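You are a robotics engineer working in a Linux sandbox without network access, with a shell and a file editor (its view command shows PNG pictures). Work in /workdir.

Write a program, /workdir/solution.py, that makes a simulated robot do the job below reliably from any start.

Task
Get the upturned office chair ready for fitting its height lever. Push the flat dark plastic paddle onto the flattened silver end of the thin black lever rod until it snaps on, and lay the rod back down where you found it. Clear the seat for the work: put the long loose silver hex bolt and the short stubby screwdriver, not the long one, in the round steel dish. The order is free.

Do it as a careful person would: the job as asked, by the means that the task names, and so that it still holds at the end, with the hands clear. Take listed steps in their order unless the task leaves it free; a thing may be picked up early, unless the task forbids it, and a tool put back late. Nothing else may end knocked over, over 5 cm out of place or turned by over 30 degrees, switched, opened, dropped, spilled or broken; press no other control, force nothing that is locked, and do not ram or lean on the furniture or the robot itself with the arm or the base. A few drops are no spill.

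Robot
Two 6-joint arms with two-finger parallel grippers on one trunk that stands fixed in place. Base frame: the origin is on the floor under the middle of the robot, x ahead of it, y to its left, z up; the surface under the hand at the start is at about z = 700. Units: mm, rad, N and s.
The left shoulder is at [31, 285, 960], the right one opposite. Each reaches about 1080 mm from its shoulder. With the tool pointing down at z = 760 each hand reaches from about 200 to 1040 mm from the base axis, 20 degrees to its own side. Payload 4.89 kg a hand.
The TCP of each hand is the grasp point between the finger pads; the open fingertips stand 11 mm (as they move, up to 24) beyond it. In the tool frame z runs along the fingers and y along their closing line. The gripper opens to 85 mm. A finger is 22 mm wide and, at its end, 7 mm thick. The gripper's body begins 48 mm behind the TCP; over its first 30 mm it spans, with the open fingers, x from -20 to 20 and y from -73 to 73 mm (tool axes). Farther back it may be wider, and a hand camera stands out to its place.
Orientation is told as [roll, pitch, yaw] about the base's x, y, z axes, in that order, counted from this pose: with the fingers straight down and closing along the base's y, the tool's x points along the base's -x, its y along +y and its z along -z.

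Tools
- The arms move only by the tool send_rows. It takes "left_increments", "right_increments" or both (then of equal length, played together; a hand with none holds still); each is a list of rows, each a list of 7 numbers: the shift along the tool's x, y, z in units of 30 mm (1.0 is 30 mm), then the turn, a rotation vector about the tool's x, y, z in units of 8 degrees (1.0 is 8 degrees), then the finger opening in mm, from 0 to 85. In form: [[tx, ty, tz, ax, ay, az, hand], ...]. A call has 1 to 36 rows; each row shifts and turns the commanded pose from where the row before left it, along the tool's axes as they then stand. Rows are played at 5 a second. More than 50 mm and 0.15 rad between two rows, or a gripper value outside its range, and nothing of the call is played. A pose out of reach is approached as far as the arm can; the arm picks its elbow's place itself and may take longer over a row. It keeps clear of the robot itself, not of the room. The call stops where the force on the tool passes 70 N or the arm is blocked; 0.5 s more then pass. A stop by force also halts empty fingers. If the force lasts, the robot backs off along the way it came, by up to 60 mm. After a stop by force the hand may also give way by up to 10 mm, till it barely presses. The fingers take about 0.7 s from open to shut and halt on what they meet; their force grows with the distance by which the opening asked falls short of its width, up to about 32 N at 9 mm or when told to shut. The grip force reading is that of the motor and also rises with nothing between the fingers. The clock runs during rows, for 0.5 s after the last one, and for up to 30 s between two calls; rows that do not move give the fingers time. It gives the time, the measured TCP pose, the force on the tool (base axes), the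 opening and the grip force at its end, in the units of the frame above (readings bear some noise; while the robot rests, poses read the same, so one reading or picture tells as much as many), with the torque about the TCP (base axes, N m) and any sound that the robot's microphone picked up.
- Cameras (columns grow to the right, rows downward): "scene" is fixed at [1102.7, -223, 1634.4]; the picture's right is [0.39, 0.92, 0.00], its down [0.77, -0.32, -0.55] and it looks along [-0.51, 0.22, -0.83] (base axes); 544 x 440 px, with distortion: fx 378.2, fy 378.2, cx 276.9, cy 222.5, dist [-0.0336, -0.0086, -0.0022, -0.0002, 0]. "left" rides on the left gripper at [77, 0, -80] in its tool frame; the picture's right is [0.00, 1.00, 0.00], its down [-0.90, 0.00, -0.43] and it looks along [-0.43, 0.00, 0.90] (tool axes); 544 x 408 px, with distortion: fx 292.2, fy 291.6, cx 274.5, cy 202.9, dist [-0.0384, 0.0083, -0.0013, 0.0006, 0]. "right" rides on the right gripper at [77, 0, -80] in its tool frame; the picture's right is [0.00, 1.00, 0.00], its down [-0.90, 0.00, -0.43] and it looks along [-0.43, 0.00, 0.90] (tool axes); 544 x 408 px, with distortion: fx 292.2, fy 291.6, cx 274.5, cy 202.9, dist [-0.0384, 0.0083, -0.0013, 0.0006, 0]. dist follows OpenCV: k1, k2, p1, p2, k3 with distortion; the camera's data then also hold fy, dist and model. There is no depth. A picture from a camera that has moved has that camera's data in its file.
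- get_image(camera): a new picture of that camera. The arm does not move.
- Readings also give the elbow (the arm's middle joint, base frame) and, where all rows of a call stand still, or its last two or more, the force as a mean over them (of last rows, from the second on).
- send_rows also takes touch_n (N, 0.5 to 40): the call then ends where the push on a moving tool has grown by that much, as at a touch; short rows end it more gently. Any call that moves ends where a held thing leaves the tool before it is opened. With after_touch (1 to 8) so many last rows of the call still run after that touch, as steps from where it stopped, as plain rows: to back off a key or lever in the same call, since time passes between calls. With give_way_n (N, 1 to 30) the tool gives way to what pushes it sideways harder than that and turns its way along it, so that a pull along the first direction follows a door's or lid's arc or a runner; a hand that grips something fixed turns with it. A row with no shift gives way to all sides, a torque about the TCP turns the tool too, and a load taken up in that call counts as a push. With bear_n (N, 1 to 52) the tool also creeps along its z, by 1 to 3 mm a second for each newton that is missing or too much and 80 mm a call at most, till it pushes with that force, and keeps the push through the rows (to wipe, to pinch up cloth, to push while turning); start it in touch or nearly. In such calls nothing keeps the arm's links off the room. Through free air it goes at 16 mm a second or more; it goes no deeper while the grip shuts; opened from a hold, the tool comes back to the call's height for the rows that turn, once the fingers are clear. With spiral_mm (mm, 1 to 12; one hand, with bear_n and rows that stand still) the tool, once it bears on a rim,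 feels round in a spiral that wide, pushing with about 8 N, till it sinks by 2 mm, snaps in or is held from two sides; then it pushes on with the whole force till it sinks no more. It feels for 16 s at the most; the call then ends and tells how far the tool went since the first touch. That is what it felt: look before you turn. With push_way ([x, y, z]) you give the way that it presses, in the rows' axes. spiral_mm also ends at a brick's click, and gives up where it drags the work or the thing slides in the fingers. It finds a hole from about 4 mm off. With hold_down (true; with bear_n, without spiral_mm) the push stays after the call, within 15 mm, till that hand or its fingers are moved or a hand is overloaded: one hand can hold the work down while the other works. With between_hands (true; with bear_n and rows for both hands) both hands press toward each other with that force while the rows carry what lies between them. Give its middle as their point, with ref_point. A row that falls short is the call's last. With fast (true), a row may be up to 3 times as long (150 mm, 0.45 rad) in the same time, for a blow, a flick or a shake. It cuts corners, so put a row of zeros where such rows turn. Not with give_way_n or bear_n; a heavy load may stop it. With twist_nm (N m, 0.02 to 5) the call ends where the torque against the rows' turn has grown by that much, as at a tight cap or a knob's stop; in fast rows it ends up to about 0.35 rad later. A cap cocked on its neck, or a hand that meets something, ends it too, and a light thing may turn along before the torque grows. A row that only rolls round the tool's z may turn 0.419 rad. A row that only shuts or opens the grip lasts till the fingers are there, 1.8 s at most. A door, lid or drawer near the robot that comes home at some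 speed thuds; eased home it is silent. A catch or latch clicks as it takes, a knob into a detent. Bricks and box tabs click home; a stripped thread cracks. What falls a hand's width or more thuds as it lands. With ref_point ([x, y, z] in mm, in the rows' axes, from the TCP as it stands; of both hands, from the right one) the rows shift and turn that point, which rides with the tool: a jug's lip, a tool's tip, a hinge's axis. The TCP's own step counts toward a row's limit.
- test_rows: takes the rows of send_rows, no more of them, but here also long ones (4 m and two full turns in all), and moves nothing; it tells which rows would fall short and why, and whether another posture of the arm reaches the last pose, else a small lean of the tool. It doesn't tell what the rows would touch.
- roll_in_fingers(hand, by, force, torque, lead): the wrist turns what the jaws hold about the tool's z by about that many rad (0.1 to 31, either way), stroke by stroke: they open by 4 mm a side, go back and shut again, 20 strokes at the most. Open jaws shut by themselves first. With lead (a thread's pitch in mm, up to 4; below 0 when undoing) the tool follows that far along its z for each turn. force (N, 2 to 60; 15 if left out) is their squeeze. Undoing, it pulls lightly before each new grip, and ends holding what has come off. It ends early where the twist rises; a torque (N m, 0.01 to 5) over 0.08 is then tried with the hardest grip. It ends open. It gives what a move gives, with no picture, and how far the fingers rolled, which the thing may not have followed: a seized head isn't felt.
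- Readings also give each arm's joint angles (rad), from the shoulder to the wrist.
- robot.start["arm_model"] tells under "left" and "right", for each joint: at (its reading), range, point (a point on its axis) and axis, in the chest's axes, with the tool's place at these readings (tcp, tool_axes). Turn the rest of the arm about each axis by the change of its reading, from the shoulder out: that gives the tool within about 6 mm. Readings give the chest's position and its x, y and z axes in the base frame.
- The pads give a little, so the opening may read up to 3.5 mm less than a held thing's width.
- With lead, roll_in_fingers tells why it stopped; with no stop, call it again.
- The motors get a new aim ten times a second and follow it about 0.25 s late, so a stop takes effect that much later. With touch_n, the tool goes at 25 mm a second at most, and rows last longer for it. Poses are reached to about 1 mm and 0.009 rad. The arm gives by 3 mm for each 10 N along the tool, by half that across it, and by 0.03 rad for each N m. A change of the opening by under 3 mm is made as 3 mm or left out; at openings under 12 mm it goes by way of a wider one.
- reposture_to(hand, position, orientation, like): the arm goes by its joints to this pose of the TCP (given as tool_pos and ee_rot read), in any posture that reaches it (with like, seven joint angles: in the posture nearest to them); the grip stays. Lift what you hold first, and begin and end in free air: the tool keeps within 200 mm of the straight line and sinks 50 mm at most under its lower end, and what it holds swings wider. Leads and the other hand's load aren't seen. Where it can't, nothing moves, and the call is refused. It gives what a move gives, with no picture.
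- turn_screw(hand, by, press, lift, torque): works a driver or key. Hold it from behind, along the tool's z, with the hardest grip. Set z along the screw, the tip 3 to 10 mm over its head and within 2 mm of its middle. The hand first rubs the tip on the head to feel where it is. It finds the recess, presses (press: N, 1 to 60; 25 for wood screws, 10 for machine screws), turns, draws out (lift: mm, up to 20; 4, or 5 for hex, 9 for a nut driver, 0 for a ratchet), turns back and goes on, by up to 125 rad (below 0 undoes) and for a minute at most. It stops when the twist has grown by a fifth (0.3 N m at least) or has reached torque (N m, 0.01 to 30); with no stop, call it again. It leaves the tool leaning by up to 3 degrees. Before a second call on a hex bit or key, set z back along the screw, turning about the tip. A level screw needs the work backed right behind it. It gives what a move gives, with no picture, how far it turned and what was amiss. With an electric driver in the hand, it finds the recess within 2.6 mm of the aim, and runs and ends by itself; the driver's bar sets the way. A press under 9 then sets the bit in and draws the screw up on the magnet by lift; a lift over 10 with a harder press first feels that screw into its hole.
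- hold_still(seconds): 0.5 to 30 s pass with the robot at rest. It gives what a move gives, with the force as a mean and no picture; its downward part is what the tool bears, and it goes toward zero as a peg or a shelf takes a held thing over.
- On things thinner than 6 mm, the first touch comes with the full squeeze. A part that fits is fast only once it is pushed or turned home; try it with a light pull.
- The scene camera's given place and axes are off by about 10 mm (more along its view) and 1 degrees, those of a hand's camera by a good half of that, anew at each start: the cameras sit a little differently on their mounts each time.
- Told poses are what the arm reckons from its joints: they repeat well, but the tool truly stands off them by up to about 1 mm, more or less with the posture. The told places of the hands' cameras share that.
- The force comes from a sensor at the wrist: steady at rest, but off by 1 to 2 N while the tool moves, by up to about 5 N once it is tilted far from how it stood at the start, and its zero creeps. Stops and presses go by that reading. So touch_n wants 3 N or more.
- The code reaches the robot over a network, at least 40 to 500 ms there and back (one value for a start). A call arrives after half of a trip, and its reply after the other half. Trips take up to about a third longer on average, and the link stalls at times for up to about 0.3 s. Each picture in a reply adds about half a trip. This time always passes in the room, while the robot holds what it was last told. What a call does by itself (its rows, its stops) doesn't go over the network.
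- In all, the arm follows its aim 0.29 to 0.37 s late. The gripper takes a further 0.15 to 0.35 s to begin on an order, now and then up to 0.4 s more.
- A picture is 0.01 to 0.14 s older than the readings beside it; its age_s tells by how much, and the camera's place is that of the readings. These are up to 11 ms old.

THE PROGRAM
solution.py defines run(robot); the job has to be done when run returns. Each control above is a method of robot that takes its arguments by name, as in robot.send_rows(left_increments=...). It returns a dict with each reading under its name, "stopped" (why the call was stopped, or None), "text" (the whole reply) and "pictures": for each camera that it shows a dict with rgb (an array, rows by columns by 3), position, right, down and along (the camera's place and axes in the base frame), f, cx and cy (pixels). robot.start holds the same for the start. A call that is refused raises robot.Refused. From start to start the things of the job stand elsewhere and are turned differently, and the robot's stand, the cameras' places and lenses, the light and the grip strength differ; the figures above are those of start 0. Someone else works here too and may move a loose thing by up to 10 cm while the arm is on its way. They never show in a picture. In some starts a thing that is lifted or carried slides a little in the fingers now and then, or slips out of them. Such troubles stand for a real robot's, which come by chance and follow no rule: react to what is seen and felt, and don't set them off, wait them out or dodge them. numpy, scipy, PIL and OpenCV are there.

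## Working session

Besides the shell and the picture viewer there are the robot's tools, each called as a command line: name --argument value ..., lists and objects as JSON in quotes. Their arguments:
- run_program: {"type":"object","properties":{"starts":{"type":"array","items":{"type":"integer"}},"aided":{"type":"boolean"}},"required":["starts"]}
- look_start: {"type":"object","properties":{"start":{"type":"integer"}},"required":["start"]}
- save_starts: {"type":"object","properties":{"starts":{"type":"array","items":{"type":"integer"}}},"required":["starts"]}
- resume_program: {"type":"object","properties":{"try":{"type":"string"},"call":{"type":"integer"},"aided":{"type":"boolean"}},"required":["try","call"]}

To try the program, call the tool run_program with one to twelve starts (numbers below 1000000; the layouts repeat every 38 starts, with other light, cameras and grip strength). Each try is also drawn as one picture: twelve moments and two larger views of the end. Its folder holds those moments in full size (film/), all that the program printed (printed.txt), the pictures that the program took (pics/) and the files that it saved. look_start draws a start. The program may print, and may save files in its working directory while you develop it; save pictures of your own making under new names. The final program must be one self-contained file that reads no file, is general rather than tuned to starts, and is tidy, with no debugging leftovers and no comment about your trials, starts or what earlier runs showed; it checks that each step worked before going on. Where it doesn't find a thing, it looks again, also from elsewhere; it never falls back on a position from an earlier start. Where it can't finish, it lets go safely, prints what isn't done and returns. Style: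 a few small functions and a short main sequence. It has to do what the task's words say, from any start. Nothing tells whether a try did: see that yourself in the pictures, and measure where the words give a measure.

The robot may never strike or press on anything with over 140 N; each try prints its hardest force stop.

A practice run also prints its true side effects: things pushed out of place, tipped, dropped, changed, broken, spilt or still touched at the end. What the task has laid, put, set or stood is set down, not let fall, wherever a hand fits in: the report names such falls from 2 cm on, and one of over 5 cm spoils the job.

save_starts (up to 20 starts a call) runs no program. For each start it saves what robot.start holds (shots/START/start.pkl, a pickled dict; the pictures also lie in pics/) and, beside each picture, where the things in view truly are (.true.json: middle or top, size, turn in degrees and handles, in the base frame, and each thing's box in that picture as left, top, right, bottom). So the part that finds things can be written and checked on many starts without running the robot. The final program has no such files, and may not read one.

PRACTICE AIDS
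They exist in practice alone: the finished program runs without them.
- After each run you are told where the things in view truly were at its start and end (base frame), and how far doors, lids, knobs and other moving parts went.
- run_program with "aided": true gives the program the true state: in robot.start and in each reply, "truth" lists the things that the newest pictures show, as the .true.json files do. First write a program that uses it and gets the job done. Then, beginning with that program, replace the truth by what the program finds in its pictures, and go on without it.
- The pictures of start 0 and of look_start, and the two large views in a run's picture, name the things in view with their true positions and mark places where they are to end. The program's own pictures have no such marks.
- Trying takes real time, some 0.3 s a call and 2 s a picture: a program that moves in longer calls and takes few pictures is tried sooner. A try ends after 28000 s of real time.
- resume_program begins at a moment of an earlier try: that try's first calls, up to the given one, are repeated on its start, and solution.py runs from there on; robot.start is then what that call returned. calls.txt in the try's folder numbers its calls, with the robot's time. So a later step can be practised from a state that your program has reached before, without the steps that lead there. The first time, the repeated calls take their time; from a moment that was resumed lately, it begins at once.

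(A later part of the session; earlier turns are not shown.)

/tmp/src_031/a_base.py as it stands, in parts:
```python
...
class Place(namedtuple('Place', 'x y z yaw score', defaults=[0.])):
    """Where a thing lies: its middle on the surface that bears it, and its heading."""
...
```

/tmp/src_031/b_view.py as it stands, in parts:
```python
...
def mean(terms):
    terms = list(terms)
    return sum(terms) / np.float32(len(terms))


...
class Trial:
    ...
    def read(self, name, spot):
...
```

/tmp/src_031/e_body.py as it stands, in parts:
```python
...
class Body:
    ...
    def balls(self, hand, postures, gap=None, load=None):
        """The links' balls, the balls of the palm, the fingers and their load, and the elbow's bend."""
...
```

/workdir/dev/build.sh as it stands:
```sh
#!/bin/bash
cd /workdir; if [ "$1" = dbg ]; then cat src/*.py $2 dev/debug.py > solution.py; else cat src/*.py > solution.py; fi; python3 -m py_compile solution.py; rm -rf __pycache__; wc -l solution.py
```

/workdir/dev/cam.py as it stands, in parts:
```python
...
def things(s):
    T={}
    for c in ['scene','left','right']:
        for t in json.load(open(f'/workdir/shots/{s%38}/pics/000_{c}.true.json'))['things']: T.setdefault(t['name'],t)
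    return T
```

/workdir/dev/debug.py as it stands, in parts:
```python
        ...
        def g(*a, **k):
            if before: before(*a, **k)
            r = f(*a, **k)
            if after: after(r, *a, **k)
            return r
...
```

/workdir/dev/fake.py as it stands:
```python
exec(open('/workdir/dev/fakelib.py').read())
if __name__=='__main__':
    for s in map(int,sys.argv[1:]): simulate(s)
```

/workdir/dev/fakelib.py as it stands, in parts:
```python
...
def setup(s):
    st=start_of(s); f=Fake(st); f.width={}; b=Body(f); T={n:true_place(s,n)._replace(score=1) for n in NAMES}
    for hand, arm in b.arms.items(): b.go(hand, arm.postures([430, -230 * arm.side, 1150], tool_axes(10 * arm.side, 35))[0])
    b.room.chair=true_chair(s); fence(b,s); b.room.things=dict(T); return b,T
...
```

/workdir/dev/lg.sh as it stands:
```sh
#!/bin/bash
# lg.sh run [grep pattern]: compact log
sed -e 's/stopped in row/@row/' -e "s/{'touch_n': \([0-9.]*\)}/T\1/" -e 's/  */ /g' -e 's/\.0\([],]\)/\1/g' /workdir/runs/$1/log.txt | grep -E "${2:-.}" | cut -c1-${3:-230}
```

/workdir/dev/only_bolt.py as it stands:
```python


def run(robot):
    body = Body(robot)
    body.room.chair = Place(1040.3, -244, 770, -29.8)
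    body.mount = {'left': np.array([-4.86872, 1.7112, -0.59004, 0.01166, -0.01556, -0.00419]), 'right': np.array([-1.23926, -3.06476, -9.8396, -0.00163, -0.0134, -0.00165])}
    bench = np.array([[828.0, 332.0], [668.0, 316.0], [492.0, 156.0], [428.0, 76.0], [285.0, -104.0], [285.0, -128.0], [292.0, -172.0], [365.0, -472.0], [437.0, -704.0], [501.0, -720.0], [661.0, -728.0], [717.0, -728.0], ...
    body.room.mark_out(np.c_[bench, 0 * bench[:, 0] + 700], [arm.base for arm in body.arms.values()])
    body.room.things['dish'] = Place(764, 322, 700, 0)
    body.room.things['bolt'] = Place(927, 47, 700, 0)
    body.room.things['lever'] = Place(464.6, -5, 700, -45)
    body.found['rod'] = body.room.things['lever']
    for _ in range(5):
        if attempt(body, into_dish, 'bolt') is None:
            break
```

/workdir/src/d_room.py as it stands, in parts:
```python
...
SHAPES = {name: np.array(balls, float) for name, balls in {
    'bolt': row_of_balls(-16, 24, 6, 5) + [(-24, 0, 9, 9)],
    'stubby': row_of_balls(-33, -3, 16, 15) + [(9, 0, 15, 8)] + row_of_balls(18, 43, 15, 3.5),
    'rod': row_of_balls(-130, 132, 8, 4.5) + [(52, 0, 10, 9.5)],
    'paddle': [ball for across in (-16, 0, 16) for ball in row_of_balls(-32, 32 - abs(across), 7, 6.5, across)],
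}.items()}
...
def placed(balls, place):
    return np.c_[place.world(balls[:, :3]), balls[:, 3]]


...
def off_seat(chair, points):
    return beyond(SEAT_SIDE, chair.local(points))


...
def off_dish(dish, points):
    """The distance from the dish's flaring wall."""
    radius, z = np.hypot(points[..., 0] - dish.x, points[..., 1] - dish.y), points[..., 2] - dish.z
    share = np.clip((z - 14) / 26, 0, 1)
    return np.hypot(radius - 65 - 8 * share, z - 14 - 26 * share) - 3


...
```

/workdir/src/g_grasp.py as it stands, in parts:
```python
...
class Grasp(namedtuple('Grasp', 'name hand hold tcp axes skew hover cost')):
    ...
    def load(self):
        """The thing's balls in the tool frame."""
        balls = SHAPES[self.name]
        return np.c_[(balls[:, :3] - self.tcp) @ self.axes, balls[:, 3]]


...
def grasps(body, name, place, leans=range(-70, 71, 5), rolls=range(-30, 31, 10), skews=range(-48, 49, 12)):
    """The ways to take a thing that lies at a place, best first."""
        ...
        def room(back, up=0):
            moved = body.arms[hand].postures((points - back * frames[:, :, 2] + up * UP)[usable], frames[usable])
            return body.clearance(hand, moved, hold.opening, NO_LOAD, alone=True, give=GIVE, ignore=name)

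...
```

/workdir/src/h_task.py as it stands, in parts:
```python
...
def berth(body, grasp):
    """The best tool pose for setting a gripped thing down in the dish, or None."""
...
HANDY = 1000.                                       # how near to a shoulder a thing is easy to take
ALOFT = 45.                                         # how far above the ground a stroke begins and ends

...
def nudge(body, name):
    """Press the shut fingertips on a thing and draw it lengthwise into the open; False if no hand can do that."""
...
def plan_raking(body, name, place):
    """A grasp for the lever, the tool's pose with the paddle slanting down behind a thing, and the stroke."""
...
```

```bash
cd /workdir; cat dev/mc3.py; ls -la /tmp/*.pkl | head -20
```

```text
"""moved bolt: direct grasp, else rake then grasp"""
exec(open('/workdir/dev/fakelib.py').read())
np.set_printoptions(precision=0,suppress=True,linewidth=200)
k=int(sys.argv[1]); rng=np.random.default_rng(k+10); res=[]
for s in [15,18,20,22,23,26,27,30,31,32,35,37,14,17][k%2::2]:
    b,T=setup(s); chair=b.room.chair; name='bolt'; line=[]
    for rep in range(int(sys.argv[2])):
        b.room.things=dict(T)
        while True:
            r=rng.uniform(55,100); a=rng.uniform(0,2*np.pi); p=T[name]
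            p=p._replace(x=p.x+r*np.cos(a),y=p.y+r*np.sin(a),yaw=p.yaw+rng.uniform(-14,14))
            balls=placed(SHAPES[name],p)
            if (off_seat(chair,balls[:,:3])<-25).all() and b.room.clearance(balls[None],give=GIVE,ignore=name)[0]>4: break
        p0=p; tag=''
        for stroke in range(3):
            b.room.things[name]=p
            g=next((g for g in grasps(b,name,p)[:60] if berth(b,g)),None)
            if g: tag+=f'{g.cost:.0f}'; break
            if 'rod' in b.room.things: b.room.things['lever']=b.room.things.pop('rod'); del b.room.things['paddle']
            try: st=plan_raking(b,name,p)[3]
            except Stuck: tag+='X'; break
            tag+='r'; p=Place(*p.point+st-25*unit(st),p.yaw)
        line.append(tag); res.append((s,tuple(p0),tag))
    print(s,*line,flush=True)
pickle.dump(res,open(f'/tmp/mc3_{k}.pkl','wb'))
for s,p,tag in res:
    if not tag[-1].isdigit(): p=Place(*p); ch=true_chair(s); print(s,np.array(p[:4]),'local',ch.local(p.point)[:2],wrap(p.yaw-ch.yaw).round(),tag)
-rw-r--r-- 1 agent agent 110185949 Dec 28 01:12 /tmp/dishbolt.pkl
-rw-r--r-- 1 agent agent     11870 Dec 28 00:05 /tmp/mc3_0.pkl
-rw-r--r-- 1 agent agent     11896 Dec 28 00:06 /tmp/mc3_1.pkl
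-rw-r--r-- 1 agent agent     62389 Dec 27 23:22 /tmp/mc_move_0.pkl
-rw-r--r-- 1 agent agent     62982 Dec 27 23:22 /tmp/mc_move_1.pkl
-rw-r--r-- 1 agent agent     13777 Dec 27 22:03 /tmp/mc_nom_0.pkl
-rw-r--r-- 1 agent agent     13777 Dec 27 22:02 /tmp/mc_nom_1.pkl
-rw-r--r-- 1 agent agent     14298 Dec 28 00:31 /tmp/pf0.pkl
-rw-r--r-- 1 agent agent     15057 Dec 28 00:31 /tmp/pf1.pkl
```

```bash
cd /workdir; sed -i 's/^ALOFT = 45\. /ALOFT = 70. /' src/h_task.py; dev/build.sh dbg dev/only_bolt.py; cat > dev/t56.py <<'E'
exec(open('/workdir/dev/fakelib.py').read())
G=globals(); G['sweep']=lambda body,hand,name,tcp,axes,stroke,rise: None
R=[r for r in pickle.load(open(f'/tmp/mc3_{sys.argv[1]}.pkl','rb')) if not r[2][0].isdigit()]
out=[]
for s,p,tag in R:
    b,T=setup(s); b.robot.width={'left':0,'right':0}; p=Place(*p); b.room.things['bolt']=p
    b.room.things['lever']=b.room.things.pop('rod'); del b.room.things['paddle']; o=tag+':'
    o+='N' if nudge(b,'bolt') else '-'
    for G['ALOFT'] in (45.,70.):
        try: plan_raking(b,'bolt',p); o+='r'
        except Stuck: o+='X'
    out.append(o)
print(*out)
E
python3 dev/t56.py 0 & python3 dev/t56.py 1; wait
```

```text
1589 solution.py
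r26:-rr r35:-rr r26:-rr r24:-rr r24:-rr r27:-rr r24:-rr r24:-rr
X:-XX r46:-rr r39:-rr r24:-rr r39:-rr r35:-rr r27:-rr r49:-rr r36:-rr r35:-rr r27:-rr r27:-rr r39:-rr r53:-rr r53:-rr r55:-rr r49:-rr r53:-rr r53:-rr r56:-rr r53:-rr r51:-rr r53:-rr r34:-rr r29:-rr r29:-rr r27:-rr r29:-rr r27:-rr r27:-rr r40:-rr
```

resume_program --try "029_start140" --call 204 --aided true

```text
start 140: the program ran to its end; ended at 689 s after 69 calls; force stops 0; side effects: none; picture: runs/038_start140/film.png
truly, at the start (base frame, mm): height lever rod middle [468.0, -8.0, 708.0], turned -135.0 degrees; hex bolt middle [1026.0, -40.0, 779.0], turned -102.0 degrees; steel parts dish middle [763.0, 322.0, 721.0], turned 42.0 degrees; stubby screwdriver middle [980.0, -403.0, 786.0], turned -33.0 degrees; worn castor middle [755.0, -293.0, 1229.0], turned -135.0 degrees; worn castor wheel middle [753.0, -296.0, 1245.0], turned to -0.0 degrees (shut 0.0, open 360.0); gas lift column middle [1042.0, -243.0, 1090.0], slid to 69.2 (shut 0.0, open 100.0); five-star base middle [1042.0, -243.0, 1168.0], turned to -0.0 degrees (shut 0.0, open 360.0); cross-head screwdriver middle [678.0, -457.0, 711.0], turned -67.0 degrees; third castor wheel middle [905.0, -4.0, 1245.0], turned to -0.0 degrees (shut 0.0, open 360.0); castor middle [907.0, -1.0, 1229.0], turned -135.0 degrees; near right plate screw middle [929.0, -288.0, 767.0], turned -120.0 degrees; castor middle [986.0, -528.0, 1229.0], turned -135.0 degrees; first castor wheel middle [983.0, -531.0, 1245.0], turned to -0.0 degrees (shut 0.0, open 360.0); gas lift socket middle [1056.0, -217.0, 849.0], turned to -0.0 degrees (shut 0.0, open 12.0); sponge middle [414.0, -357.0, 716.0]
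truly, at the end (base frame, mm): height lever rod middle [464.0, -4.0, 708.0], turned -135.0 degrees; hex bolt middle [737.0, 298.0, 721.0], turned -64.0 degrees; steel parts dish middle [763.0, 322.0, 721.0], turned 42.0 degrees; stubby screwdriver middle [980.0, -403.0, 786.0], turned -33.0 degrees; tool drawer middle [658.0, 69.0, 591.0], slid to 0.0 (shut 0.0, open 330.0); spray bottle trigger middle [161.0, -608.0, 925.0], turned to -0.0 degrees (shut 0.0, open 20.0); worn castor wheel middle [753.0, -296.0, 1245.0], turned to 0.0 degrees (shut 0.0, open 360.0); worn castor middle [755.0, -293.0, 1229.0], turned -135.0 degrees; lever paddle middle [371.0, 91.0, 702.0], turned -135.0 degrees
truly, parts that move: worn castor wheel turns from 0 (shut) to 360 (open) degrees: -0 at the start, -0 to -0 on the way, 0 at the end; gas lift column slides from 0 (shut) to 100 (open) mm: 69.2 at the start, 69.2 to 69.4 on the way, 69.4 at the end; five-star base turns from 0 (shut) to 360 (open) degrees: -0 at the start, -0 to -0 on the way, -0 at the end; third castor wheel turns from 0 (shut) to 360 (open) degrees: -0 at the start, -0 to -0 on the way, -0 at the end; first castor wheel turns from 0 (shut) to 360 (open) degrees: -0 at the start, -0 to -0 on the way, -0 at the end; gas lift socket turns from 0 (shut) to 12 (open) degrees: -0 at the start, -0 to -0 on the way, -0 at the end; spray bottle trigger turns from 0 (shut) to 20 (open) degrees: -0 at the start, -0 to -0 on the way, -0 at the end; tool drawer slides from 0 (shut) to 330 (open) mm: 0 at the start, 0 to 0 on the way, 0 at the end
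```

```bash
cd /workdir; dev/lg.sh 038_start140 'sight bolt r130|PICK|PRINT|TOUCH|RAKE|SET|SWEEP|swept|Error|File' 190 | head -70
```

```text
 #6 sight bolt r130 (929.5,47.7,700 y-145.0 s0.91) true [927, 47, 709] y-152.0 tilt0
#7 SWEEP left bolt [902.1 32.8 735.1] [ 0.9 -0.5 -9.9] [-92.1 -39.1 0. ] 5
 #10 t577 left 19r T3.0 [900.4 33.3 733.8] F [ 0.3 -0.2 0.2] gap 0.0 21.1 @row 13 (left hand): TOUCH
swept [-0.2, -0.3, -1.4] [0.2, 0.3, 0.2]
PRINT Trouble: the bolt lay where no hand could take it.
 #23 sight bolt r130 (835.3,8.1,700 y-151.2 s0.79) true [835, 9, 709] y-152.0 tilt0
 #27 sight bolt r130 (831.9,7.6,700 y-149.0 s0.73) true [835, 9, 709] y-152.0 tilt0
#27 PICK bolt left tilt5 roll0 sk0 (1, 6.7, 10, 28, 0, 0.0) hv90 c4
PRINT Trouble: the left hand did not arrive: @row 5 (left hand): the held thing left the tool; the commanded pose is now the measured one.
 #45 sight bolt r130 (823.2,27.6,700 y-139.4 s0.77) true [824, 29, 707] y-146.0 tilt60
 #49 sight bolt r130 (823,27.1,700 y-140.0 s0.73) true [824, 29, 707] y-146.0 tilt60
#49 PICK bolt left tilt5 roll0 sk0 (1, 6.7, 10, 28, 0, 0.0) hv90 c4
#58 SET [740.9 295.2 740.9]
 #61 t678 left 25r T4.0 [740.5 295.5 741. ] F [ 0.1 0.2 -0.3] gap 9.9 28.9 @row 13 (left hand): TOUCH
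 #69 sight bolt r130 (738.5,299.7,714 y-60.9 s0.97) true [737, 298, 721] y-64.0 tilt60
```

```bash
cd /workdir; cat > dev/mc4.py <<'E'
exec(open('/workdir/dev/fakelib.py').read())
name=sys.argv[2]; rng=np.random.default_rng(int(sys.argv[1])); res=[]
globals()['sweep']=lambda *a: None
for s in range(38):
    b,T=setup(s); chair=b.room.chair; b.robot.width={'left':0,'right':0}
    for k in range(3):
        b.room.things=dict(T)
        while True:
            t=rng.uniform(0,1); q=T[name].point*(1-t)+T['dish'].point*t+np.r_[rng.normal(0,20,2),0]
            p=Place(q[0],q[1],700,rng.uniform(-180,180)); balls=placed(SHAPES[name],p); m=(off_seat(chair,balls[:,:3])-balls[:,3]).min()
            if -14<m<15 and (off_dish(T['dish'],balls[:,:3])>balls[:,3]).all(): break
        b.room.things[name]=p
        gs=grasps(b,name,p); g=next((g for g in gs[:60] if berth(b,g)),None)
        n=nudge(b,name)
        res.append((s,m,g.cost if g else 999,n))
res=np.array(res); no=res[:,2]==999
print(name,'nograsp',no.mean().round(2),'neither',(no&(res[:,3]==0)).mean().round(2),'>100',np.mean((res[:,2]>100)&~no).round(2),'>100 with nudge',np.mean((res[:,2]>100)&~no&(res[:,3]==1)).round(2)); print(res[no&(res[:,3]==0),:2].round().astype(int).tolist())
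E
python3 dev/mc4.py 0 bolt & python3 dev/mc4.py 1 stubby; wait
```

```text
bolt nograsp 0.19 neither 0.05 >100 0.1 >100 with nudge 0.1
[[10, -7], [13, -3], [16, -5], [21, 4], [22, -2], [30, -11]]
Still running in the background as job /tmp/bash_jobs.1000/c437fc0216f9 (pid 9502).
```

```bash
cd /workdir; for r in 029_start136 029_start139 029_start146; do echo == $r; dev/lg.sh $r '.' 200 | sed -n '/sight rod r130/,$p' | grep -vE 'sight (bolt|stubby|dish)|r260' | head -64; done
```

```text
== 029_start136
 #84 sight rod r130 (536.1,-124.1,700 y-0.3 s0.93) 
 #88 sight paddle r130 (592.3,-299.6,700 y0.1 s0.75) 
plan left [ 30. -60. 45. 20.] depth None
#88 PICK rod left tilt10 roll0 sk0 (-20, 7.2, 8, 30, 0, 0.0) hv90 c21
 #91 still rod True 
 #95 t231 left 3r [ 517.6 -124.6 728.9] F [0.6 0.5 1.8] gap 8.0 37.4 
 #96 t233 left 4r [ 517.2 -124.2 748.5] F [ 0. 0.6 -0.4] gap 8.0 36.9 
 #97 t236 left 9r [ 677.1 -144.5 765.8] F [0.1 0.9 0.2] gap 8.0 36.3 
#97 PICK paddle right tilt0 roll0 sk0 (-12, 7, 46, 66, 0, 0.0) hv90 c2
 #99 still paddle True 
 #103 t251 right 3r [ 579.8 -301. 723.9] F [-0.4 0.2 -0.6] gap 46.0 36.7 
 #104 t252 right 4r [ 579.8 -300.8 743.5] F [-0.4 0.2 -1.4] gap 46.0 36.2 
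 #105 t255 right 7r [ 494.2 -210.1 761.3] F [ 0.3 -0.1 -0.8] gap 46.0 36.5 
#105 PUSH (565.7,-184.3,745 y19.7 s0.00)
 #106 t256 right 3r T6.0 [ 510.5 -204.8 761.7] F [-0.9 0.3 -0.8] gap 46.0 36.3 
 #107 t258 right 33r T4.0 [ 520.4 -201.2 761. ] F [-0.8 -0.6 -0.9] gap 46.0 36.5 @row 8 (right hand): TOUCH
 #108 t260 right 1r [ 517.9 -201.8 762.1] F [-0.1 -0.1 -0.5] gap 46.0 36.0 
 #109 t273 right 10r {'bear_n': 22, 'spiral_mm': 4} [ 542.3 -192.6 754.1] F [-2. -0.2 -0.4] gap 46.0 36.5 the right tool went since the first touch: [19.5, 7.7, -6.9] @row 10 (right hand): it sank and
 #110 t274 right 1r [ 541. -193.4 755.1] F [ 1.9 1.6 -0.2] gap 46.0 36.5 
 #111 t284 right 10r {'bear_n': 25, 'spiral_mm': 4} [ 553.5 -189.2 750.4] F [-1.3 0. -0.3] gap 46.0 36.2 right hand out of reach, approached as far as the arm can: row 10 (row 10: the arm would meet t
 #112 t285 right 1r [ 552.6 -189.4 751.1] F [ 1.8 1.1 -0.4] gap 46.0 36.3 
 #113 t296 right 10r {'bear_n': 28, 'spiral_mm': 4} [ 557.1 -188.3 750.2] F [-5.9 -1.6 0.4] gap 46.0 36.3 right hand out of reach, approached as far as the arm can: row 2, 3, 5, 6, 7, 8, 10 (row 2: th
pushed False
 #114 t297 right 1r [ 556.5 -188.3 749.8] F [-4.7 -1.1 0.4] gap 46.0 36.7 
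 #115 t298 right 1r [ 556. -188.8 750.1] F [-3.2 -1. 0.1] gap 46.0 36.1 
 #116 t299 right 1r [ 554.7 -188.9 749.6] F [-2.1 -0.8 0.6] gap 46.0 36.2 
 #117 t300 right 1r [ 554. -189.1 750.4] F [-2. -0.6 -0.6] gap 46.0 37.0 
 #118 t301 right 1r [ 553.5 -189.8 750.4] F [-0.9 0.3 -0.8] gap 46.0 35.9 
 #119 t302 right 1r [ 552.7 -189.8 750.6] F [ 2.1 0.8 -1.1] gap 46.0 35.8 
 #120 t303 right 1r [ 551.2 -190.5 750.2] F [ 0.5 0.3 -0.9] gap 46.0 37.3 
 #121 t304 right 1r [ 550.6 -190.9 750.1] F [ 0.2 0.5 -1.3] gap 46.0 36.5 
 #122 t305 right 1r [ 549.3 -191.2 750.1] F [ 0.8 -0.1 -1.5] gap 46.0 36.6 
 #123 t306 right 1r [ 548. -191.8 750.2] F [ 0.5 0.3 -1.3] gap 46.0 36.6 
 #124 t308 right 1r [ 546.8 -192.4 749.7] F [ 0.8 0.5 -1. ] gap 46.0 36.4 
 #125 t309 right 1r [ 546.8 -192.3 749.7] F [ 0.8 0.6 -1.1] gap 46.0 36.6 
fast False
 #126 t313 right 19r [ 495.6 -211.4 749.6] F [ 1. 0. -1.3] gap 46.0 37.0 
PRINT Trouble: the paddle did not go on.
#126 RECOVER
 #128 t317 right 7r [ 580.5 -300.8 745.3] F [-0.2 0.7 -0.6] gap 46.0 36.0 
#128 SET [ 580.3 -299.6 723.3]
 #129 t318 right 2r T6.0 [ 580.2 -300.5 737.4] F [-0.4 0.1 -0.5] gap 46.0 36.7 
 #130 t320 right 25r T4.0 [ 580.1 -300.5 736.5] F [-0.2 0. 0.5] gap 46.0 36.3 @row 3 (right hand): TOUCH
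 #131 t321 right 1r [ 580.2 -300.4 737.6] F [ 0.1 0.4 -0.4] gap 46.0 36.8 
 #136 t333 left 2r [ 674.9 -145.1 749.6] F [0.5 1.4 0.9] gap 8.0 36.8 
#136 SET [ 675.7 -144.8 727.5]
 #137 t334 left 2r T6.0 [ 674.7 -145. 740.8] F [0.2 0.4 1.5] gap 8.0 36.6 
 #138 t337 left 25r T4.0 [ 675.3 -145. 729.9] F [0.7 0.1 2.6] gap 8.0 36.7 @row 12 (left hand): TOUCH
 #139 t338 left 1r [ 675.2 -145. 730.3] F [0.1 0.3 0.4] gap 8.0 37.1 
 #144 sight rod r130 (693.7,-138.6,700 y19.7 s0.95) 
 #146 sight paddle r130 (593.2,-299.8,700 y0.1 s0.75) 
plan left [-135.8 0. 45. 0. ] depth None
#146 PICK rod left tilt10 roll0 sk0 (-20, 7.2, 8, 30, 0, 0.0) hv90 c15
 #148 still rod True 
 #152 t366 left 3r [ 676.9 -144.5 727.1] F [0.2 0.4 1.9] gap 8.0 36.8 
 #153 t367 left 4r [ 676.5 -144.7 747.6] F [-0.4 -0.1 -0.8] gap 8.0 36.7 
 #154 t368 left 1r [ 677.1 -144.2 765. ] F [-0.3 0.3 0.4] gap 8.0 36.7 
#154 PICK paddle right tilt0 roll0 sk0 (-12, 7, 46, 66, 0, 0.0) hv90 c2
 #156 still paddle True 
 #160 t383 right 3r [ 580.6 -299.3 723.3] F [-0.5 -0.3 -0.3] gap 46.0 37.0 
 #161 t384 right 4r [ 580.4 -299.3 743.1] F [-0.6 0. -1. ] gap 46.0 36.8 
 #162 t387 right 7r [ 494. -209.1 761.4] F [ 0.3 -0.3 -0.9] gap 46.0 36.3 
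#162 PUSH (565.7,-184.3,745 y19.7 s0.00)
 #163 t388 right 3r T6.0 [ 510.2 -204. 762. ] F [-0.6 -0.1 -0.8] gap 46.0 36.4 
== 029_start139
 #88 sight rod r130 (435.1,-73.5,700 y-0.3 s0.97) 
 #92 sight paddle r130 (490.9,-248.1,700 y-0.5 s0.66) 
plan left [ 30. -60. 45. 45.] depth None
#92 PICK rod left tilt0 roll0 sk0 (-20, 7.2, 8, 30, 0, 0.0) hv90 c6
 #95 still rod True 
 #99 t231 left 3r [415. -74.1 726.5] F [-0.4 -0.2 0.1] gap 8.0 26.0 
 #100 t232 left 4r [414.7 -74. 746.1] F [-0.2 -0.7 -2.2] gap 8.0 26.1 
 #101 t235 left 9r [547.8 -51.6 762.9] F [-0.5 -0.5 -1.7] gap 8.0 25.7 
#101 PICK paddle right tilt0 roll0 sk0 (-12, 7, 46, 66, 0, 0.0) hv90 c2
 #103 still paddle True 
 #107 t249 right 3r [ 480.6 -247.7 723.9] F [ 0.8 -0.1 0.3] gap 46.0 25.8 
 #108 t251 right 4r [ 480.6 -247.9 744. ] F [ 0.4 0.7 -0.6] gap 46.0 25.9 
 #109 t253 right 9r [ 412.2 -186.8 760.8] F [0.2 0.6 0. ] gap 46.0 25.2 
#109 PUSH (464.8,-133.7,745 y44.7 s0.00)
 #110 t255 right 3r T6.0 [ 424. -174.5 761.6] F [ 0.6 0.4 -0.2] gap 46.0 26.3 
 #111 t262 right 33r T4.0 [ 459.3 -139.3 760.6] F [-0.1 0.2 -0.8] gap 46.0 25.2 @row 30 (right hand): TOUCH
 #112 t262 right 1r [ 458. -140.6 761. ] F [ 0.1 -0.2 -1.8] gap 46.0 25.8 
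 #113 t280 right 10r {'bear_n': 22, 'spiral_mm': 4} [ 463.6 -138. 763.9] F [-6.4 -5.4 -1.3] gap 46.0 25.4 the right tool went since the first touch: [2.2, -0.2, 2.9]
 #114 t281 right 1r [ 462.2 -139.3 763.7] F [-3.7 -2.2 -1.3] gap 46.0 25.3 
 #115 t298 right 10r {'bear_n': 25, 'spiral_mm': 4} [ 463.2 -137.8 767.2] F [-4.8 -5.6 -1.6] gap 46.0 26.1 the right tool went since the first touch: [0.6, 1.3, 3.5]
 #116 t299 right 1r [ 462.4 -138.3 767. ] F [-3.1 -3.3 -1.8] gap 46.0 25.7 
 #117 t316 right 10r {'bear_n': 28, 'spiral_mm': 4} [ 466.3 -139.1 769.5] F [-7.6 -3.4 -0.6] gap 46.0 25.3 the right tool went since the first touch: [3.9, -0.8, 2.4]
pushed False
 #118 t317 right 1r [ 465.3 -139.7 769.4] F [-5. -3.1 -0.3] gap 46.0 26.0 
 #119 t318 right 1r [ 464.9 -140.1 769.6] F [-4. -1.2 -0.3] gap 46.0 26.2 
 #120 t319 right 1r [ 464.4 -140.5 769.7] F [-3.6 -1.3 -0.4] gap 46.0 25.7 
 #121 t320 right 1r [ 463.9 -141.4 769.4] F [-2.2 0.4 -0.4] gap 46.0 26.1 
 #122 t321 right 1r [ 463.6 -141.8 769.9] F [-1.6 1. -0.6] gap 46.0 25.7 
 #123 t322 right 1r [ 463.1 -142.3 769.6] F [-1.1 2.7 -0.8] gap 46.0 25.7 
 #124 t323 right 1r [ 462.4 -143.1 769.7] F [-0.5 3. 0. ] gap 46.0 25.7 
 #125 t324 right 1r [ 461.5 -144.2 770.2] F [-0.1 3.5 -1.2] gap 46.0 25.8 
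 #126 t324 right 1r [ 461.5 -144.5 770. ] F [ 0.1 4.1 -0.8] gap 46.0 26.2 
 #127 t326 right 1r [ 459.9 -145.9 769.7] F [-0.8 2.5 0.4] gap 46.0 25.9 
 #128 t326 right 1r [ 458.9 -147.1 770.4] F [-0.9 3. -0.3] gap 46.0 25.6 
 #129 t327 right 1r [ 457.9 -147.4 770.2] F [-0.2 2.4 -0.4] gap 46.0 25.2 
fast False
 #130 t332 right 21r [ 415.7 -191.6 770.1] F [-0.1 0.5 0.1] gap 46.0 26.3 
PRINT Trouble: the paddle did not go on.
#130 RECOVER
 #132 t337 right 12r [ 479.6 -249.5 745. ] F [-0.2 0.7 -0.6] gap 46.0 25.5 
#132 SET [ 478.9 -248. 723.3]
 #133 t338 right 2r T6.0 [ 479.6 -249.6 737.5] F [0. 0.2 0.7] gap 46.0 26.0 
 #134 t341 right 25r T4.0 [ 479.8 -249.4 725.4] F [0.3 0.4 0.8] gap 46.0 26.4 @row 11 (right hand): TOUCH
 #135 t342 right 1r [ 479.9 -249.5 726.2] F [0.9 0. 0. ] gap 46.0 25.6 
 #140 t353 left 1r [546. -52.3 747.9] F [-0.1 0. -1. ] gap 8.0 26.1 
#140 SET [546.9 -52.6 726. ]
 #141 t354 left 2r T6.0 [545.9 -52.2 739.9] F [ 0.1 0.2 -0.6] gap 8.0 26.1 
 #142 t358 left 25r T4.0 [545.7 -52.8 726. ] F [ 0.3 -0.6 -0.4] gap 8.0 25.8 @row 13 (left hand): TOUCH
 #143 t359 left 1r [545.6 -52.7 726.7] F [ 0. -0.4 -1.9] gap 8.0 25.4 
 #148 sight rod r130 (562.1,-37.6,700 y44.4 s0.97) 
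 #150 sight paddle r130 (490.6,-250,700 y-0.2 s0.77) 
plan left [-136.7 -0.5 45. 0.3] depth None
#150 PICK rod left tilt0 roll0 sk0 (-20, 7.2, 8, 30, 0, 0.0) hv90 c3
 #152 still rod True 
 #156 t386 left 3r [548.4 -50.7 726.3] F [-1. 0. -0.7] gap 8.0 25.9 
 #157 t387 left 4r [548.3 -50.6 746.4] F [-0.4 0. -2.1] gap 8.0 26.2 
 #158 t388 left 1r [549.1 -50.7 764.5] F [ 0. -0.5 -1.4] gap 8.0 25.5 
#158 PICK paddle right tilt0 roll0 sk0 (-12, 7, 46, 66, 0, 0.0) hv90 c2
 #160 still paddle True 
 #164 t402 right 3r [ 477.6 -250. 723.4] F [-0.3 -0.3 -0.4] gap 46.0 26.2 
 #165 t404 right 4r [ 477.3 -250.1 743.1] F [-0.3 0.4 -0.9] gap 46.0 25.6 
 #166 t406 right 9r [ 410.3 -187. 761.6] F [1. 0.8 0.2] gap 46.0 25.8 
#166 PUSH (464.8,-133.7,745 y44.7 s0.00)
 #167 t408 right 3r T6.0 [ 421.8 -174.4 761.1] F [1. 0.5 0.1] gap 46.0 25.3 
== 029_start146
 #87 sight rod r130 (583.9,-123.9,700 y-0.5 s0.92) 
 #91 sight paddle r130 (640.3,-299.5,700 y0.0 s0.77) 
plan left [ 30. -60. 45. 20.] depth None
#91 PICK rod left tilt10 roll0 sk0 (-20, 7.2, 8, 30, 0, 0.0) hv90 c15
 #93 still rod True 
 #97 t205 left 3r [ 564.2 -124.1 726.7] F [-0.2 0. 0. ] gap 8.2 27.6 
 #98 t206 left 4r [ 564.1 -124. 747.1] F [-0.1 -0.5 -1.9] gap 8.2 27.9 
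 #99 t209 left 9r [ 724.3 -144.8 765. ] F [-0.4 0.1 -1.6] gap 8.2 28.2 
#99 PICK paddle right tilt0 roll0 sk0 (-12, 7, 46, 66, 0, 0.0) hv90 c3
 #101 still paddle True 
 #105 t223 right 3r [ 628.7 -299.8 723.6] F [-0.3 0.3 0.6] gap 46.0 27.4 
 #106 t225 right 4r [ 628.6 -299.8 743.2] F [-0.1 0.7 -0.3] gap 46.0 27.5 
 #107 t227 right 7r [ 542. -210. 761.6] F [-0.2 0.1 -0.2] gap 46.0 27.5 
#107 PUSH (613.4,-184.1,745 y19.5 s0.00)
 #108 t229 right 3r T6.0 [ 558.1 -203.9 761.5] F [-0.6 0.3 -0.1] gap 46.0 27.4 
 #109 t231 right 33r T4.0 [ 568.1 -200.6 760.6] F [-0.4 0.1 -0.3] gap 46.0 27.8 @row 9 (right hand): TOUCH
 #110 t232 right 1r [ 566.3 -201.4 762.2] F [ 0.2 0.4 -0.2] gap 46.0 27.7 
 #111 t244 right 10r {'bear_n': 22, 'spiral_mm': 4} [ 604.5 -186.7 761.4] F [-9.6 -4.1 8.9] gap 46.0 27.8 the right tool went since the first touch: [34.1, 13.1, 0.3]
 #112 t244 right 1r [ 602.8 -187.5 762.1] F [-7.7 -3.3 8.7] gap 46.0 27.7 
 #113 t254 right 10r {'bear_n': 25, 'spiral_mm': 4} [ 657. -165.8 789. ] F [-5.2 0.7 2.5] gap 46.0 27.5 the right tool went since the first touch: [54.2, 21.7, 27.1] @row 10 (right hand): it sank and 
pushed False
 #114 t256 right 1r [ 655.9 -166.1 788.7] F [-0.1 0.1 0.1] gap 46.0 28.1 
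 #115 t256 right 1r [ 655. -166.6 788.6] F [-0.3 0.3 0. ] gap 46.0 27.6 
 #116 t258 right 1r [ 654.2 -167.1 788.5] F [0.3 0.5 0. ] gap 46.0 27.4 
 #117 t258 right 1r [ 652.6 -167.6 788.5] F [ 0.4 0.5 -0.3] gap 46.0 28.0 
 #118 t260 right 1r [ 651.4 -167.2 788.3] F [ 0.2 0.4 -0.4] gap 46.0 27.6 
 #119 t260 right 1r [ 650.3 -167.7 788.2] F [ 0.3 0.7 -0.1] gap 46.0 27.8 
 #120 t261 right 1r [ 649.7 -168.1 788.2] F [ 0.5 0.4 -0.1] gap 46.0 27.8 
 #121 t262 right 1r [ 648.1 -168.8 788.2] F [0.4 0.4 0.4] gap 46.0 27.6 
 #122 t263 right 1r [ 647.2 -169.4 788.1] F [ 0.4 0.1 -0.1] gap 46.0 27.9 
 #123 t264 right 1r [ 646.4 -169.7 788.2] F [ 0.3 0.1 -0.5] gap 46.0 27.3 
 #124 t265 right 1r [ 644.3 -170.7 787.9] F [ 0.5 0.1 -0.7] gap 46.0 27.5 
 #125 t266 right 1r [ 643.3 -170.9 787.9] F [ 0.5 0.5 -0.2] gap 46.0 27.8 
fast False
 #126 t274 right 36r [ 545.2 -205.8 788.8] F [ 0.7 0.5 -0.4] gap 46.0 27.8 
 #127 t275 right 1r [ 542.5 -207.1 788.6] F [ 0.8 0.7 -0.5] gap 46.0 27.9 
PRINT Trouble: the paddle did not go on.
#127 RECOVER
 #129 t279 right 7r [ 629.8 -299.4 750.2] F [-3.4 2.6 11.1] gap 46.0 27.4 
#129 SET [ 628.3 -299.5 723.3]
 #130 t280 right 3r T6.0 [ 628.4 -300.4 735.7] F [-2.4 1. 6.7] gap 46.0 27.7 
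 #131 t283 right 25r T4.0 [ 628.8 -300.5 725.9] F [0.2 0.8 0.8] gap 46.0 27.7 @row 9 (right hand): TOUCH
 #132 t284 right 1r [ 627.7 -300.2 726.2] F [0.1 0.3 1. ] gap 46.0 27.9 
 #137 t295 left 2r [ 723.6 -144.2 750.2] F [0.2 0. 0.6] gap 8.2 27.3 
#137 SET [ 723.2 -145. 727.5]
 #138 t296 left 2r T6.0 [ 723.5 -144.9 741.9] F [-0.3 -0.1 0. ] gap 8.2 27.8 
 #139 t300 left 25r T4.0 [ 723.8 -144.6 727.8] F [ 0.4 -0.2 0.6] gap 8.2 28.6 @row 14 (left hand): TOUCH
 #140 t301 left 1r [ 723.7 -144.7 728.3] F [ 0.2 -0.2 -1. ] gap 8.2 27.5 
 #145 sight rod r130 (744,-137.2,700 y19.1 s0.95) 
 #147 sight paddle r130 (632.5,-299.1,700 y-1.3 s0.66) 
plan left [-138.7 -1.5 45. 0.4] depth None
#147 PICK rod left tilt10 roll0 sk0 (-20, 7.2, 8, 30, 0, 0.0) hv90 c16
 #149 still rod True 
 #153 t328 left 3r [ 726.7 -143.1 727.3] F [-0.6 -0.3 0.2] gap 8.2 28.4 
 #154 t329 left 4r [ 726.2 -143.1 747.3] F [ 0.3 -0.2 -1.8] gap 8.2 27.3 
 #155 t330 left 1r [ 724.6 -145.1 764.8] F [-0.2 0.2 -1.7] gap 8.2 27.8 
#155 PICK paddle right tilt0 roll0 sk0 (-12, 7, 46, 66, 0, 0.0) hv90 c3
 #157 still paddle True 
 #161 t344 right 3r [ 619.7 -299.7 723. ] F [0.2 0.5 0.2] gap 46.0 27.9 
 #162 t346 right 4r [ 619.2 -299.7 742.8] F [-0.4 0.5 -0.6] gap 46.0 27.5 
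 #163 t348 right 7r [ 541. -210.2 761.2] F [-0.2 0.6 -0.2] gap 46.0 28.0 
#163 PUSH (613.4,-184.1,745 y19.5 s0.00)
 #164 t350 right 3r T6.0 [ 557.5 -204.4 760.8] F [-0.3 0.5 0.2] gap 46.0 27.8 
 #165 t352 right 33r T4.0 [ 565.8 -200.6 760.5] F [-1.1 0.1 -0.2] gap 46.0 28.0 @row 8 (right hand): TOUCH
```

```bash
cd /workdir; cat /tmp/bash_jobs.1000/c437fc0216f9/stdout; for r in runs/0*; do if grep -q 'inhand' $r/log.txt 2>/dev/null; then grep -A3 PUSH $r/log.txt | grep inhand | tr -s ' ' | tr '\n' ' ' | sed "s|^|$(basename $r) |; s/inhand//g"; grep -c 'did not go on' $r/log.txt; fi; done 2>/dev/null | cut -c1-260 | head -60; echo; for r in runs/02[1679]*; do echo -n "$(basename $r | cut -d_ -f2 | cut -c6-):$(grep -c 'did not go on' $r/log.txt) "; done
```

```text
bolt nograsp 0.19 neither 0.05 >100 0.1 >100 with nudge 0.1
[[10, -7], [13, -3], [16, -5], [21, 4], [22, -2], [30, -11]]
013_start3   rod [0.9 0.2 0.4] dyaw -0.3 tilt 90   paddle [ 0.3 -0.4 -0.4] dyaw -0.2 tilt 90 0
013_start4   rod [ 2.3 0.5 -1.6] dyaw -0.3 tilt 90   paddle [ 1.4 0.2 -0.4] dyaw -0.6 tilt 90 0
014_start38   rod [ 0.6 -0.5 -0. ] dyaw 0.3 tilt 90   paddle [-0.3 -0.5 0.6] dyaw 0.4 tilt 90 0
014_start43   rod [ 1.3 0.7 -0.1] dyaw 0.2 tilt 90   paddle [ 1.8 -0.9 -8.1] dyaw 0.2 tilt 87   rod [ 1.6 0.3 -1.1] dyaw 0.1 tilt 90   paddle [ 3.3 -0.2 -0.1] dyaw 0.0 tilt 90   rod [ 1.6 0.2 -2. ] dyaw -0.4 tilt 89   paddle [ 2. -0.4 -5.5] dyaw -0.3 tilt 87 0
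014_start47   paddle [ 0.4 0.1 -0.5] dyaw -0.5 tilt 90   rod [ 1.7 0.6 -0.2] dyaw 0.3 tilt 90 0
014_start53   rod [ 1.5 -0.7 -0. ] dyaw 0.5 tilt 90   paddle [ 1.5 -0.2 -1.1] dyaw -0.6 tilt 90 0
014_start54   rod [ 2.7 0.5 -1.1] dyaw -0.2 tilt 90   paddle [ 0.2 -0.3 1.4] dyaw -0.7 tilt 90 0
014_start56   rod [ 0.3 0. -0.6] dyaw 0.1 tilt 90   paddle [ 0.7 -0.1 -7.8] dyaw 0.1 tilt 87   rod [ 2.1 -0.1 -0.2] dyaw -0.2 tilt 90   paddle [ 3.1 -0.2 0.2] dyaw 1.7 tilt 90 0
014_start64   paddle [ 1.4 1. -1.5] dyaw 0.4 tilt 90   rod [1.3 0. 0.2] dyaw 0.0 tilt 90 0
014_start67   rod [ 0.9 -0.6 -2.2] dyaw -0.0 tilt 90   paddle [-0.1 -0.7 -1.5] dyaw -0.1 tilt 90 0
017_start43   rod [0.1 0. 0.1] dyaw 0.1 tilt 91   paddle [-0.8 -0.5 -0.9] dyaw -0.1 tilt 90 0
017_start47   paddle [ 1.5 -0.1 -5. ] dyaw 0.3 tilt 89   rod [ 1.2 0.2 -1. ] dyaw -0.3 tilt 88   paddle [ 2.1 -0.1 0.1] dyaw -1.7 tilt 90   rod [ 1. 0.1 -1.7] dyaw 0.5 tilt 90 0
017_start53   rod [ 2.2 -0.4 -4.2] dyaw 0.2 tilt 89   paddle [-0.5 -0.4 -0.1] dyaw 0.0 tilt 90 0
017_start54   rod [3.1 1. 0.2] dyaw 0.1 tilt 90   paddle [2.3 0.2 0.6] dyaw 0.4 tilt 90 0
017_start56   rod [ 3. 0.3 -1.5] dyaw -0.6 tilt 87   paddle [ 2.3 -0.2 1.7] dyaw 0.3 tilt 90 0
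017_start67   rod [ 0.8 -0.3 1.5] dyaw 0.2 tilt 90   paddle [ 0.3 -0.6 -3.3] dyaw -0.3 tilt 90 0
019_start50   rod [ 0.3 -0.1 -1.2] dyaw -0.4 tilt 90   paddle [ 1. -0.9 -1.1] dyaw -0.2 tilt 90 0
019_start53   rod [ 0.4 -0.4 -0. ] dyaw 0.4 tilt 90   paddle [0.7 0.3 0.1] dyaw -0.4 tilt 90 0
019_start65   rod [ 3.2 0.3 -1.1] dyaw 0.3 tilt 90   paddle [1.1 1.5 0.5] dyaw 0.2 tilt 90 0
019_start68   rod [ 1.5 0.1 -0.2] dyaw 0.6 tilt 90   paddle [0.4 0.3 0.7] dyaw 0.6 tilt 90 0
019_start76   rod [ 2. -0.1 -0. ] dyaw -0.2 tilt 89   paddle [ 1.5 -0.1 -0.8] dyaw -0.3 tilt 90 0
019_start81   rod [ 1.1 0.3 -0. ] dyaw 0.4 tilt 91   paddle [-1.5 -0.2 0.1] dyaw 0.3 tilt 90 0
020_start1   rod [ 1. 0.7 -2.1] dyaw -0.9 tilt 87   paddle [-0. 0.5 -1. ] dyaw 0.3 tilt 90   rod [1.7 0.1 0.4] dyaw -0.0 tilt 90   paddle [-0.5 -0.3 -1.1] dyaw -0.8 tilt 90   rod [0.6 0.4 1.7] dyaw -0.2 tilt 88   paddle [-0.4 0.2 4.7] dyaw 0.1 tilt 88 0
020_start12   rod [-1.4 -0.6 -0.3] dyaw 0.3 tilt 90   paddle [-1.2 -0. 1.1] dyaw 0.0 tilt 90   rod [-0.5 -0.2 -0.5] dyaw 0.2 tilt 90   paddle [-2. 0. -0.2] dyaw -0.2 tilt 90   rod [ 0.7 -0. -0.2] dyaw -0.1 tilt 90   paddle [ 2.7 -0.3 0.5] dyaw -0.1 tilt 91   r
020_start3   rod [ 1.1 0.4 -1. ] dyaw 0.1 tilt 90   paddle [ 1.7 -1. -0.4] dyaw 0.0 tilt 90   rod [ 0.7 0.1 -0.2] dyaw -0.0 tilt 90   paddle [-0.5 0.2 -0.2] dyaw 0.0 tilt 90   rod [ 0.2 -0.5 -0.2] dyaw -0.3 tilt 91   paddle [-9.1 -0.4 -2.7] dyaw 0.0 tilt 94   
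020_start9   rod [-0.4 0. -0.8] dyaw 0.1 tilt 90   paddle [-1.5 -0.2 0.3] dyaw -0.8 tilt 90   paddle [ 0.3 0.7 -0.1] dyaw -0.7 tilt 90   rod [-1.3 -0. 1. ] dyaw -0.3 tilt 90   paddle [1. 0.2 3.6] dyaw 0.1 tilt 89   rod [0.6 0.4 0.5] dyaw 0.0 tilt 89 0
022_start106   rod [ 1.6 0.3 -0.8] dyaw 0.4 tilt 90   paddle [ 0. -0.7 -1.4] dyaw -0.7 tilt 90 0
022_start108   rod [ 0.4 -0.4 0.3] dyaw -0.3 tilt 90   paddle [ 0.7 -0.7 -2. ] dyaw 0.2 tilt 90 0
023_start106   rod [2.1 0.3 0.6] dyaw 0.4 tilt 91   paddle [-0.8 0.1 0.9] dyaw -0.7 tilt 90 0
024_start108   rod [ 3.2 -0.4 -0.5] dyaw -0.1 tilt 90   paddle [ 1.2 -0.1 -0.9] dyaw -0.9 tilt 90 0
025_start106   rod [ 0. 0.7 -0.4] dyaw 0.2 tilt 90   paddle [-2.3 -0.5 -0.2] dyaw -0.4 tilt 90 0
030_start140   paddle [ 3.3 0.2 -0.9] dyaw 0.5 tilt 91   rod [ 0.8 -0.2 -0.1] dyaw 0.4 tilt 91 0
0

100:0 101:3 102:0 103:0 104:0 105:1 106:1 107:0 108:0 109:0 110:0 111:0 112:0 113:0 114:0 115:0 116:0 117:0 118:0 119:0 120:0 121:0 122:0 123:0 124:0 125:0 126:0 127:0 128:0 129:0 130:0 131:0 132:0 133:1 134:0 161:0 135:0 136:2 137:0 138:0 139:1 140:0 141:0 142:0 143:0 144:0 145:0 146:2 
```

```bash
cd /workdir; cat /tmp/bash_jobs.1000/c437fc0216f9/stdout | tail -2; kill -- -$(cat /tmp/bash_jobs.1000/c437fc0216f9/pid); sleep 1; (python3 dev/fake.py $(seq 0 2 37) > /tmp/f0.txt & python3 dev/fake.py $(seq 1 2 37) > /tmp/f1.txt; wait); cat /tmp/f0.txt /tmp/f1.txt | grep -c FAIL; cat /tmp/f0.txt /tmp/f1.txt | sort -n | awk '{s=$1; for(i=1;i<=NF;i++) if($i ~ /^c[0-9]+$/) s=s" "$i; print s, $(NF)}' | tr '\n' ';'
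```

```text
bolt nograsp 0.19 neither 0.05 >100 0.1 >100 with nudge 0.1
[[10, -7], [13, -3], [16, -5], [21, 4], [22, -2], [30, -11]]
0
0 c58 c17 c8 c2 11s;1 c18 c16 c12 c3 9s;2 c20 c18 c23 c2 10s;3 c7 c15 c24 c3 9s;4 c20 c13 c15 c3 10s;5 c35 c89 c20 c3 9s;6 c20 c35 c26 c2 12s;7 c12 c17 c18 c3 10s;8 c20 c35 c15 c3 8s;9 c21 c17 c20 c1 13s;10 c19 c17 c23 c3 9s;11 c20 c48 c22 c3 10s;12 c21 c13 c18 c3 10s;13 c21 c19 c7 c20 9s;14 c20 c15 c8 c20 9s;15 c82 c36 c8 c1 8s;16 c10 c13 c61 c20 10s;17 c21 c14 c63 c20 9s;18 c51 c71 c9 c12 6s;19 c19 c48 c23 c2 10s;20 c51 c16 c15 c1 9s;21 c17 c37 c15 c3 8s;22 c25 c16 c20 c2 9s;23 c19 c36 c20 c3 8s;24 c11 c17 c8 c4 9s;25 c21 c55 c22 c2 10s;26 c57 c25 c13 c10 12s;27 c38 c23 c67 c20 8s;28 c16 c33 c8 c1 8s;29 c19 c17 c2 c20 7s;30 c60 c20 c7 c20 9s;31 c21 c17 c4 c2 11s;32 c24 c12 c16 c3 9s;33 c22 c55 c5 c18 8s;34 c15 c19 c4 c2 10s;35 c31 c15 c6 c3 12s;36 c21 c14 c12 c3 9s;37 c45 c10 c9 c3 8s;
```

```bash
cd /workdir; dev/build.sh; awk 'length>120 {print FILENAME": "FNR": "length}' src/*.py; python3 -m pyflakes solution.py 2>&1 | head; python3 - <<'E'
import ast,re
s=open('/workdir/solution.py').read(); t=ast.parse(s)
names=[]
for n in ast.walk(t):
    if isinstance(n,(ast.FunctionDef,ast.ClassDef)): names.append(n.name)
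for n in t.body:
    if isinstance(n,ast.Assign):
        for x in n.targets:
            names+= [y.id for y in ast.walk(x) if isinstance(y,ast.Name)]
print([n for n in set(names) if len(re.findall(r'\b'+n+r'\b',s))<2])
L=sorted(((n.end_lineno-n.lineno+1,n.name) for n in ast.walk(t) if isinstance(n,ast.FunctionDef)),reverse=True); print(len(L),L[:12])
top={n for n in names}
for f in ast.walk(t):
    if isinstance(f,ast.FunctionDef):
        loc={y.id for y in ast.walk(f) if isinstance(y,ast.Name) and isinstance(y.ctx,ast.Store)}|{a.arg for a in f.args.args}
        used={y.id for y in ast.walk(f) if isinstance(y,ast.Name) and isinstance(y.ctx,ast.Load)}
        glob={n.name for n in t.body if isinstance(n,(ast.FunctionDef,ast.ClassDef))}
        if loc-used-{'_','self'} or loc&glob: print(f.name,'unused',loc-used-{'_','self'},'shadow',loc&glob)
E
```

```text
1506 solution.py
src/h_task.py: 23: 121
python3.13: No module named pyflakes
[]
147 [(30, 'grasps'), (24, 'route'), (24, 'fit_paddle'), (23, 'plan_fitting'), (21, 'solve'), (21, 'fit_mount'), (19, 'plan_raking'), (19, 'berth'), (18, 'search'), (18, 'nudge'), (16, 'push_home'), (16, 'matching_spots')]
grasps unused set() shadow {'hover'}
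apart unused set() shadow {'other'}
viewpoints unused set() shadow {'sight'}
```

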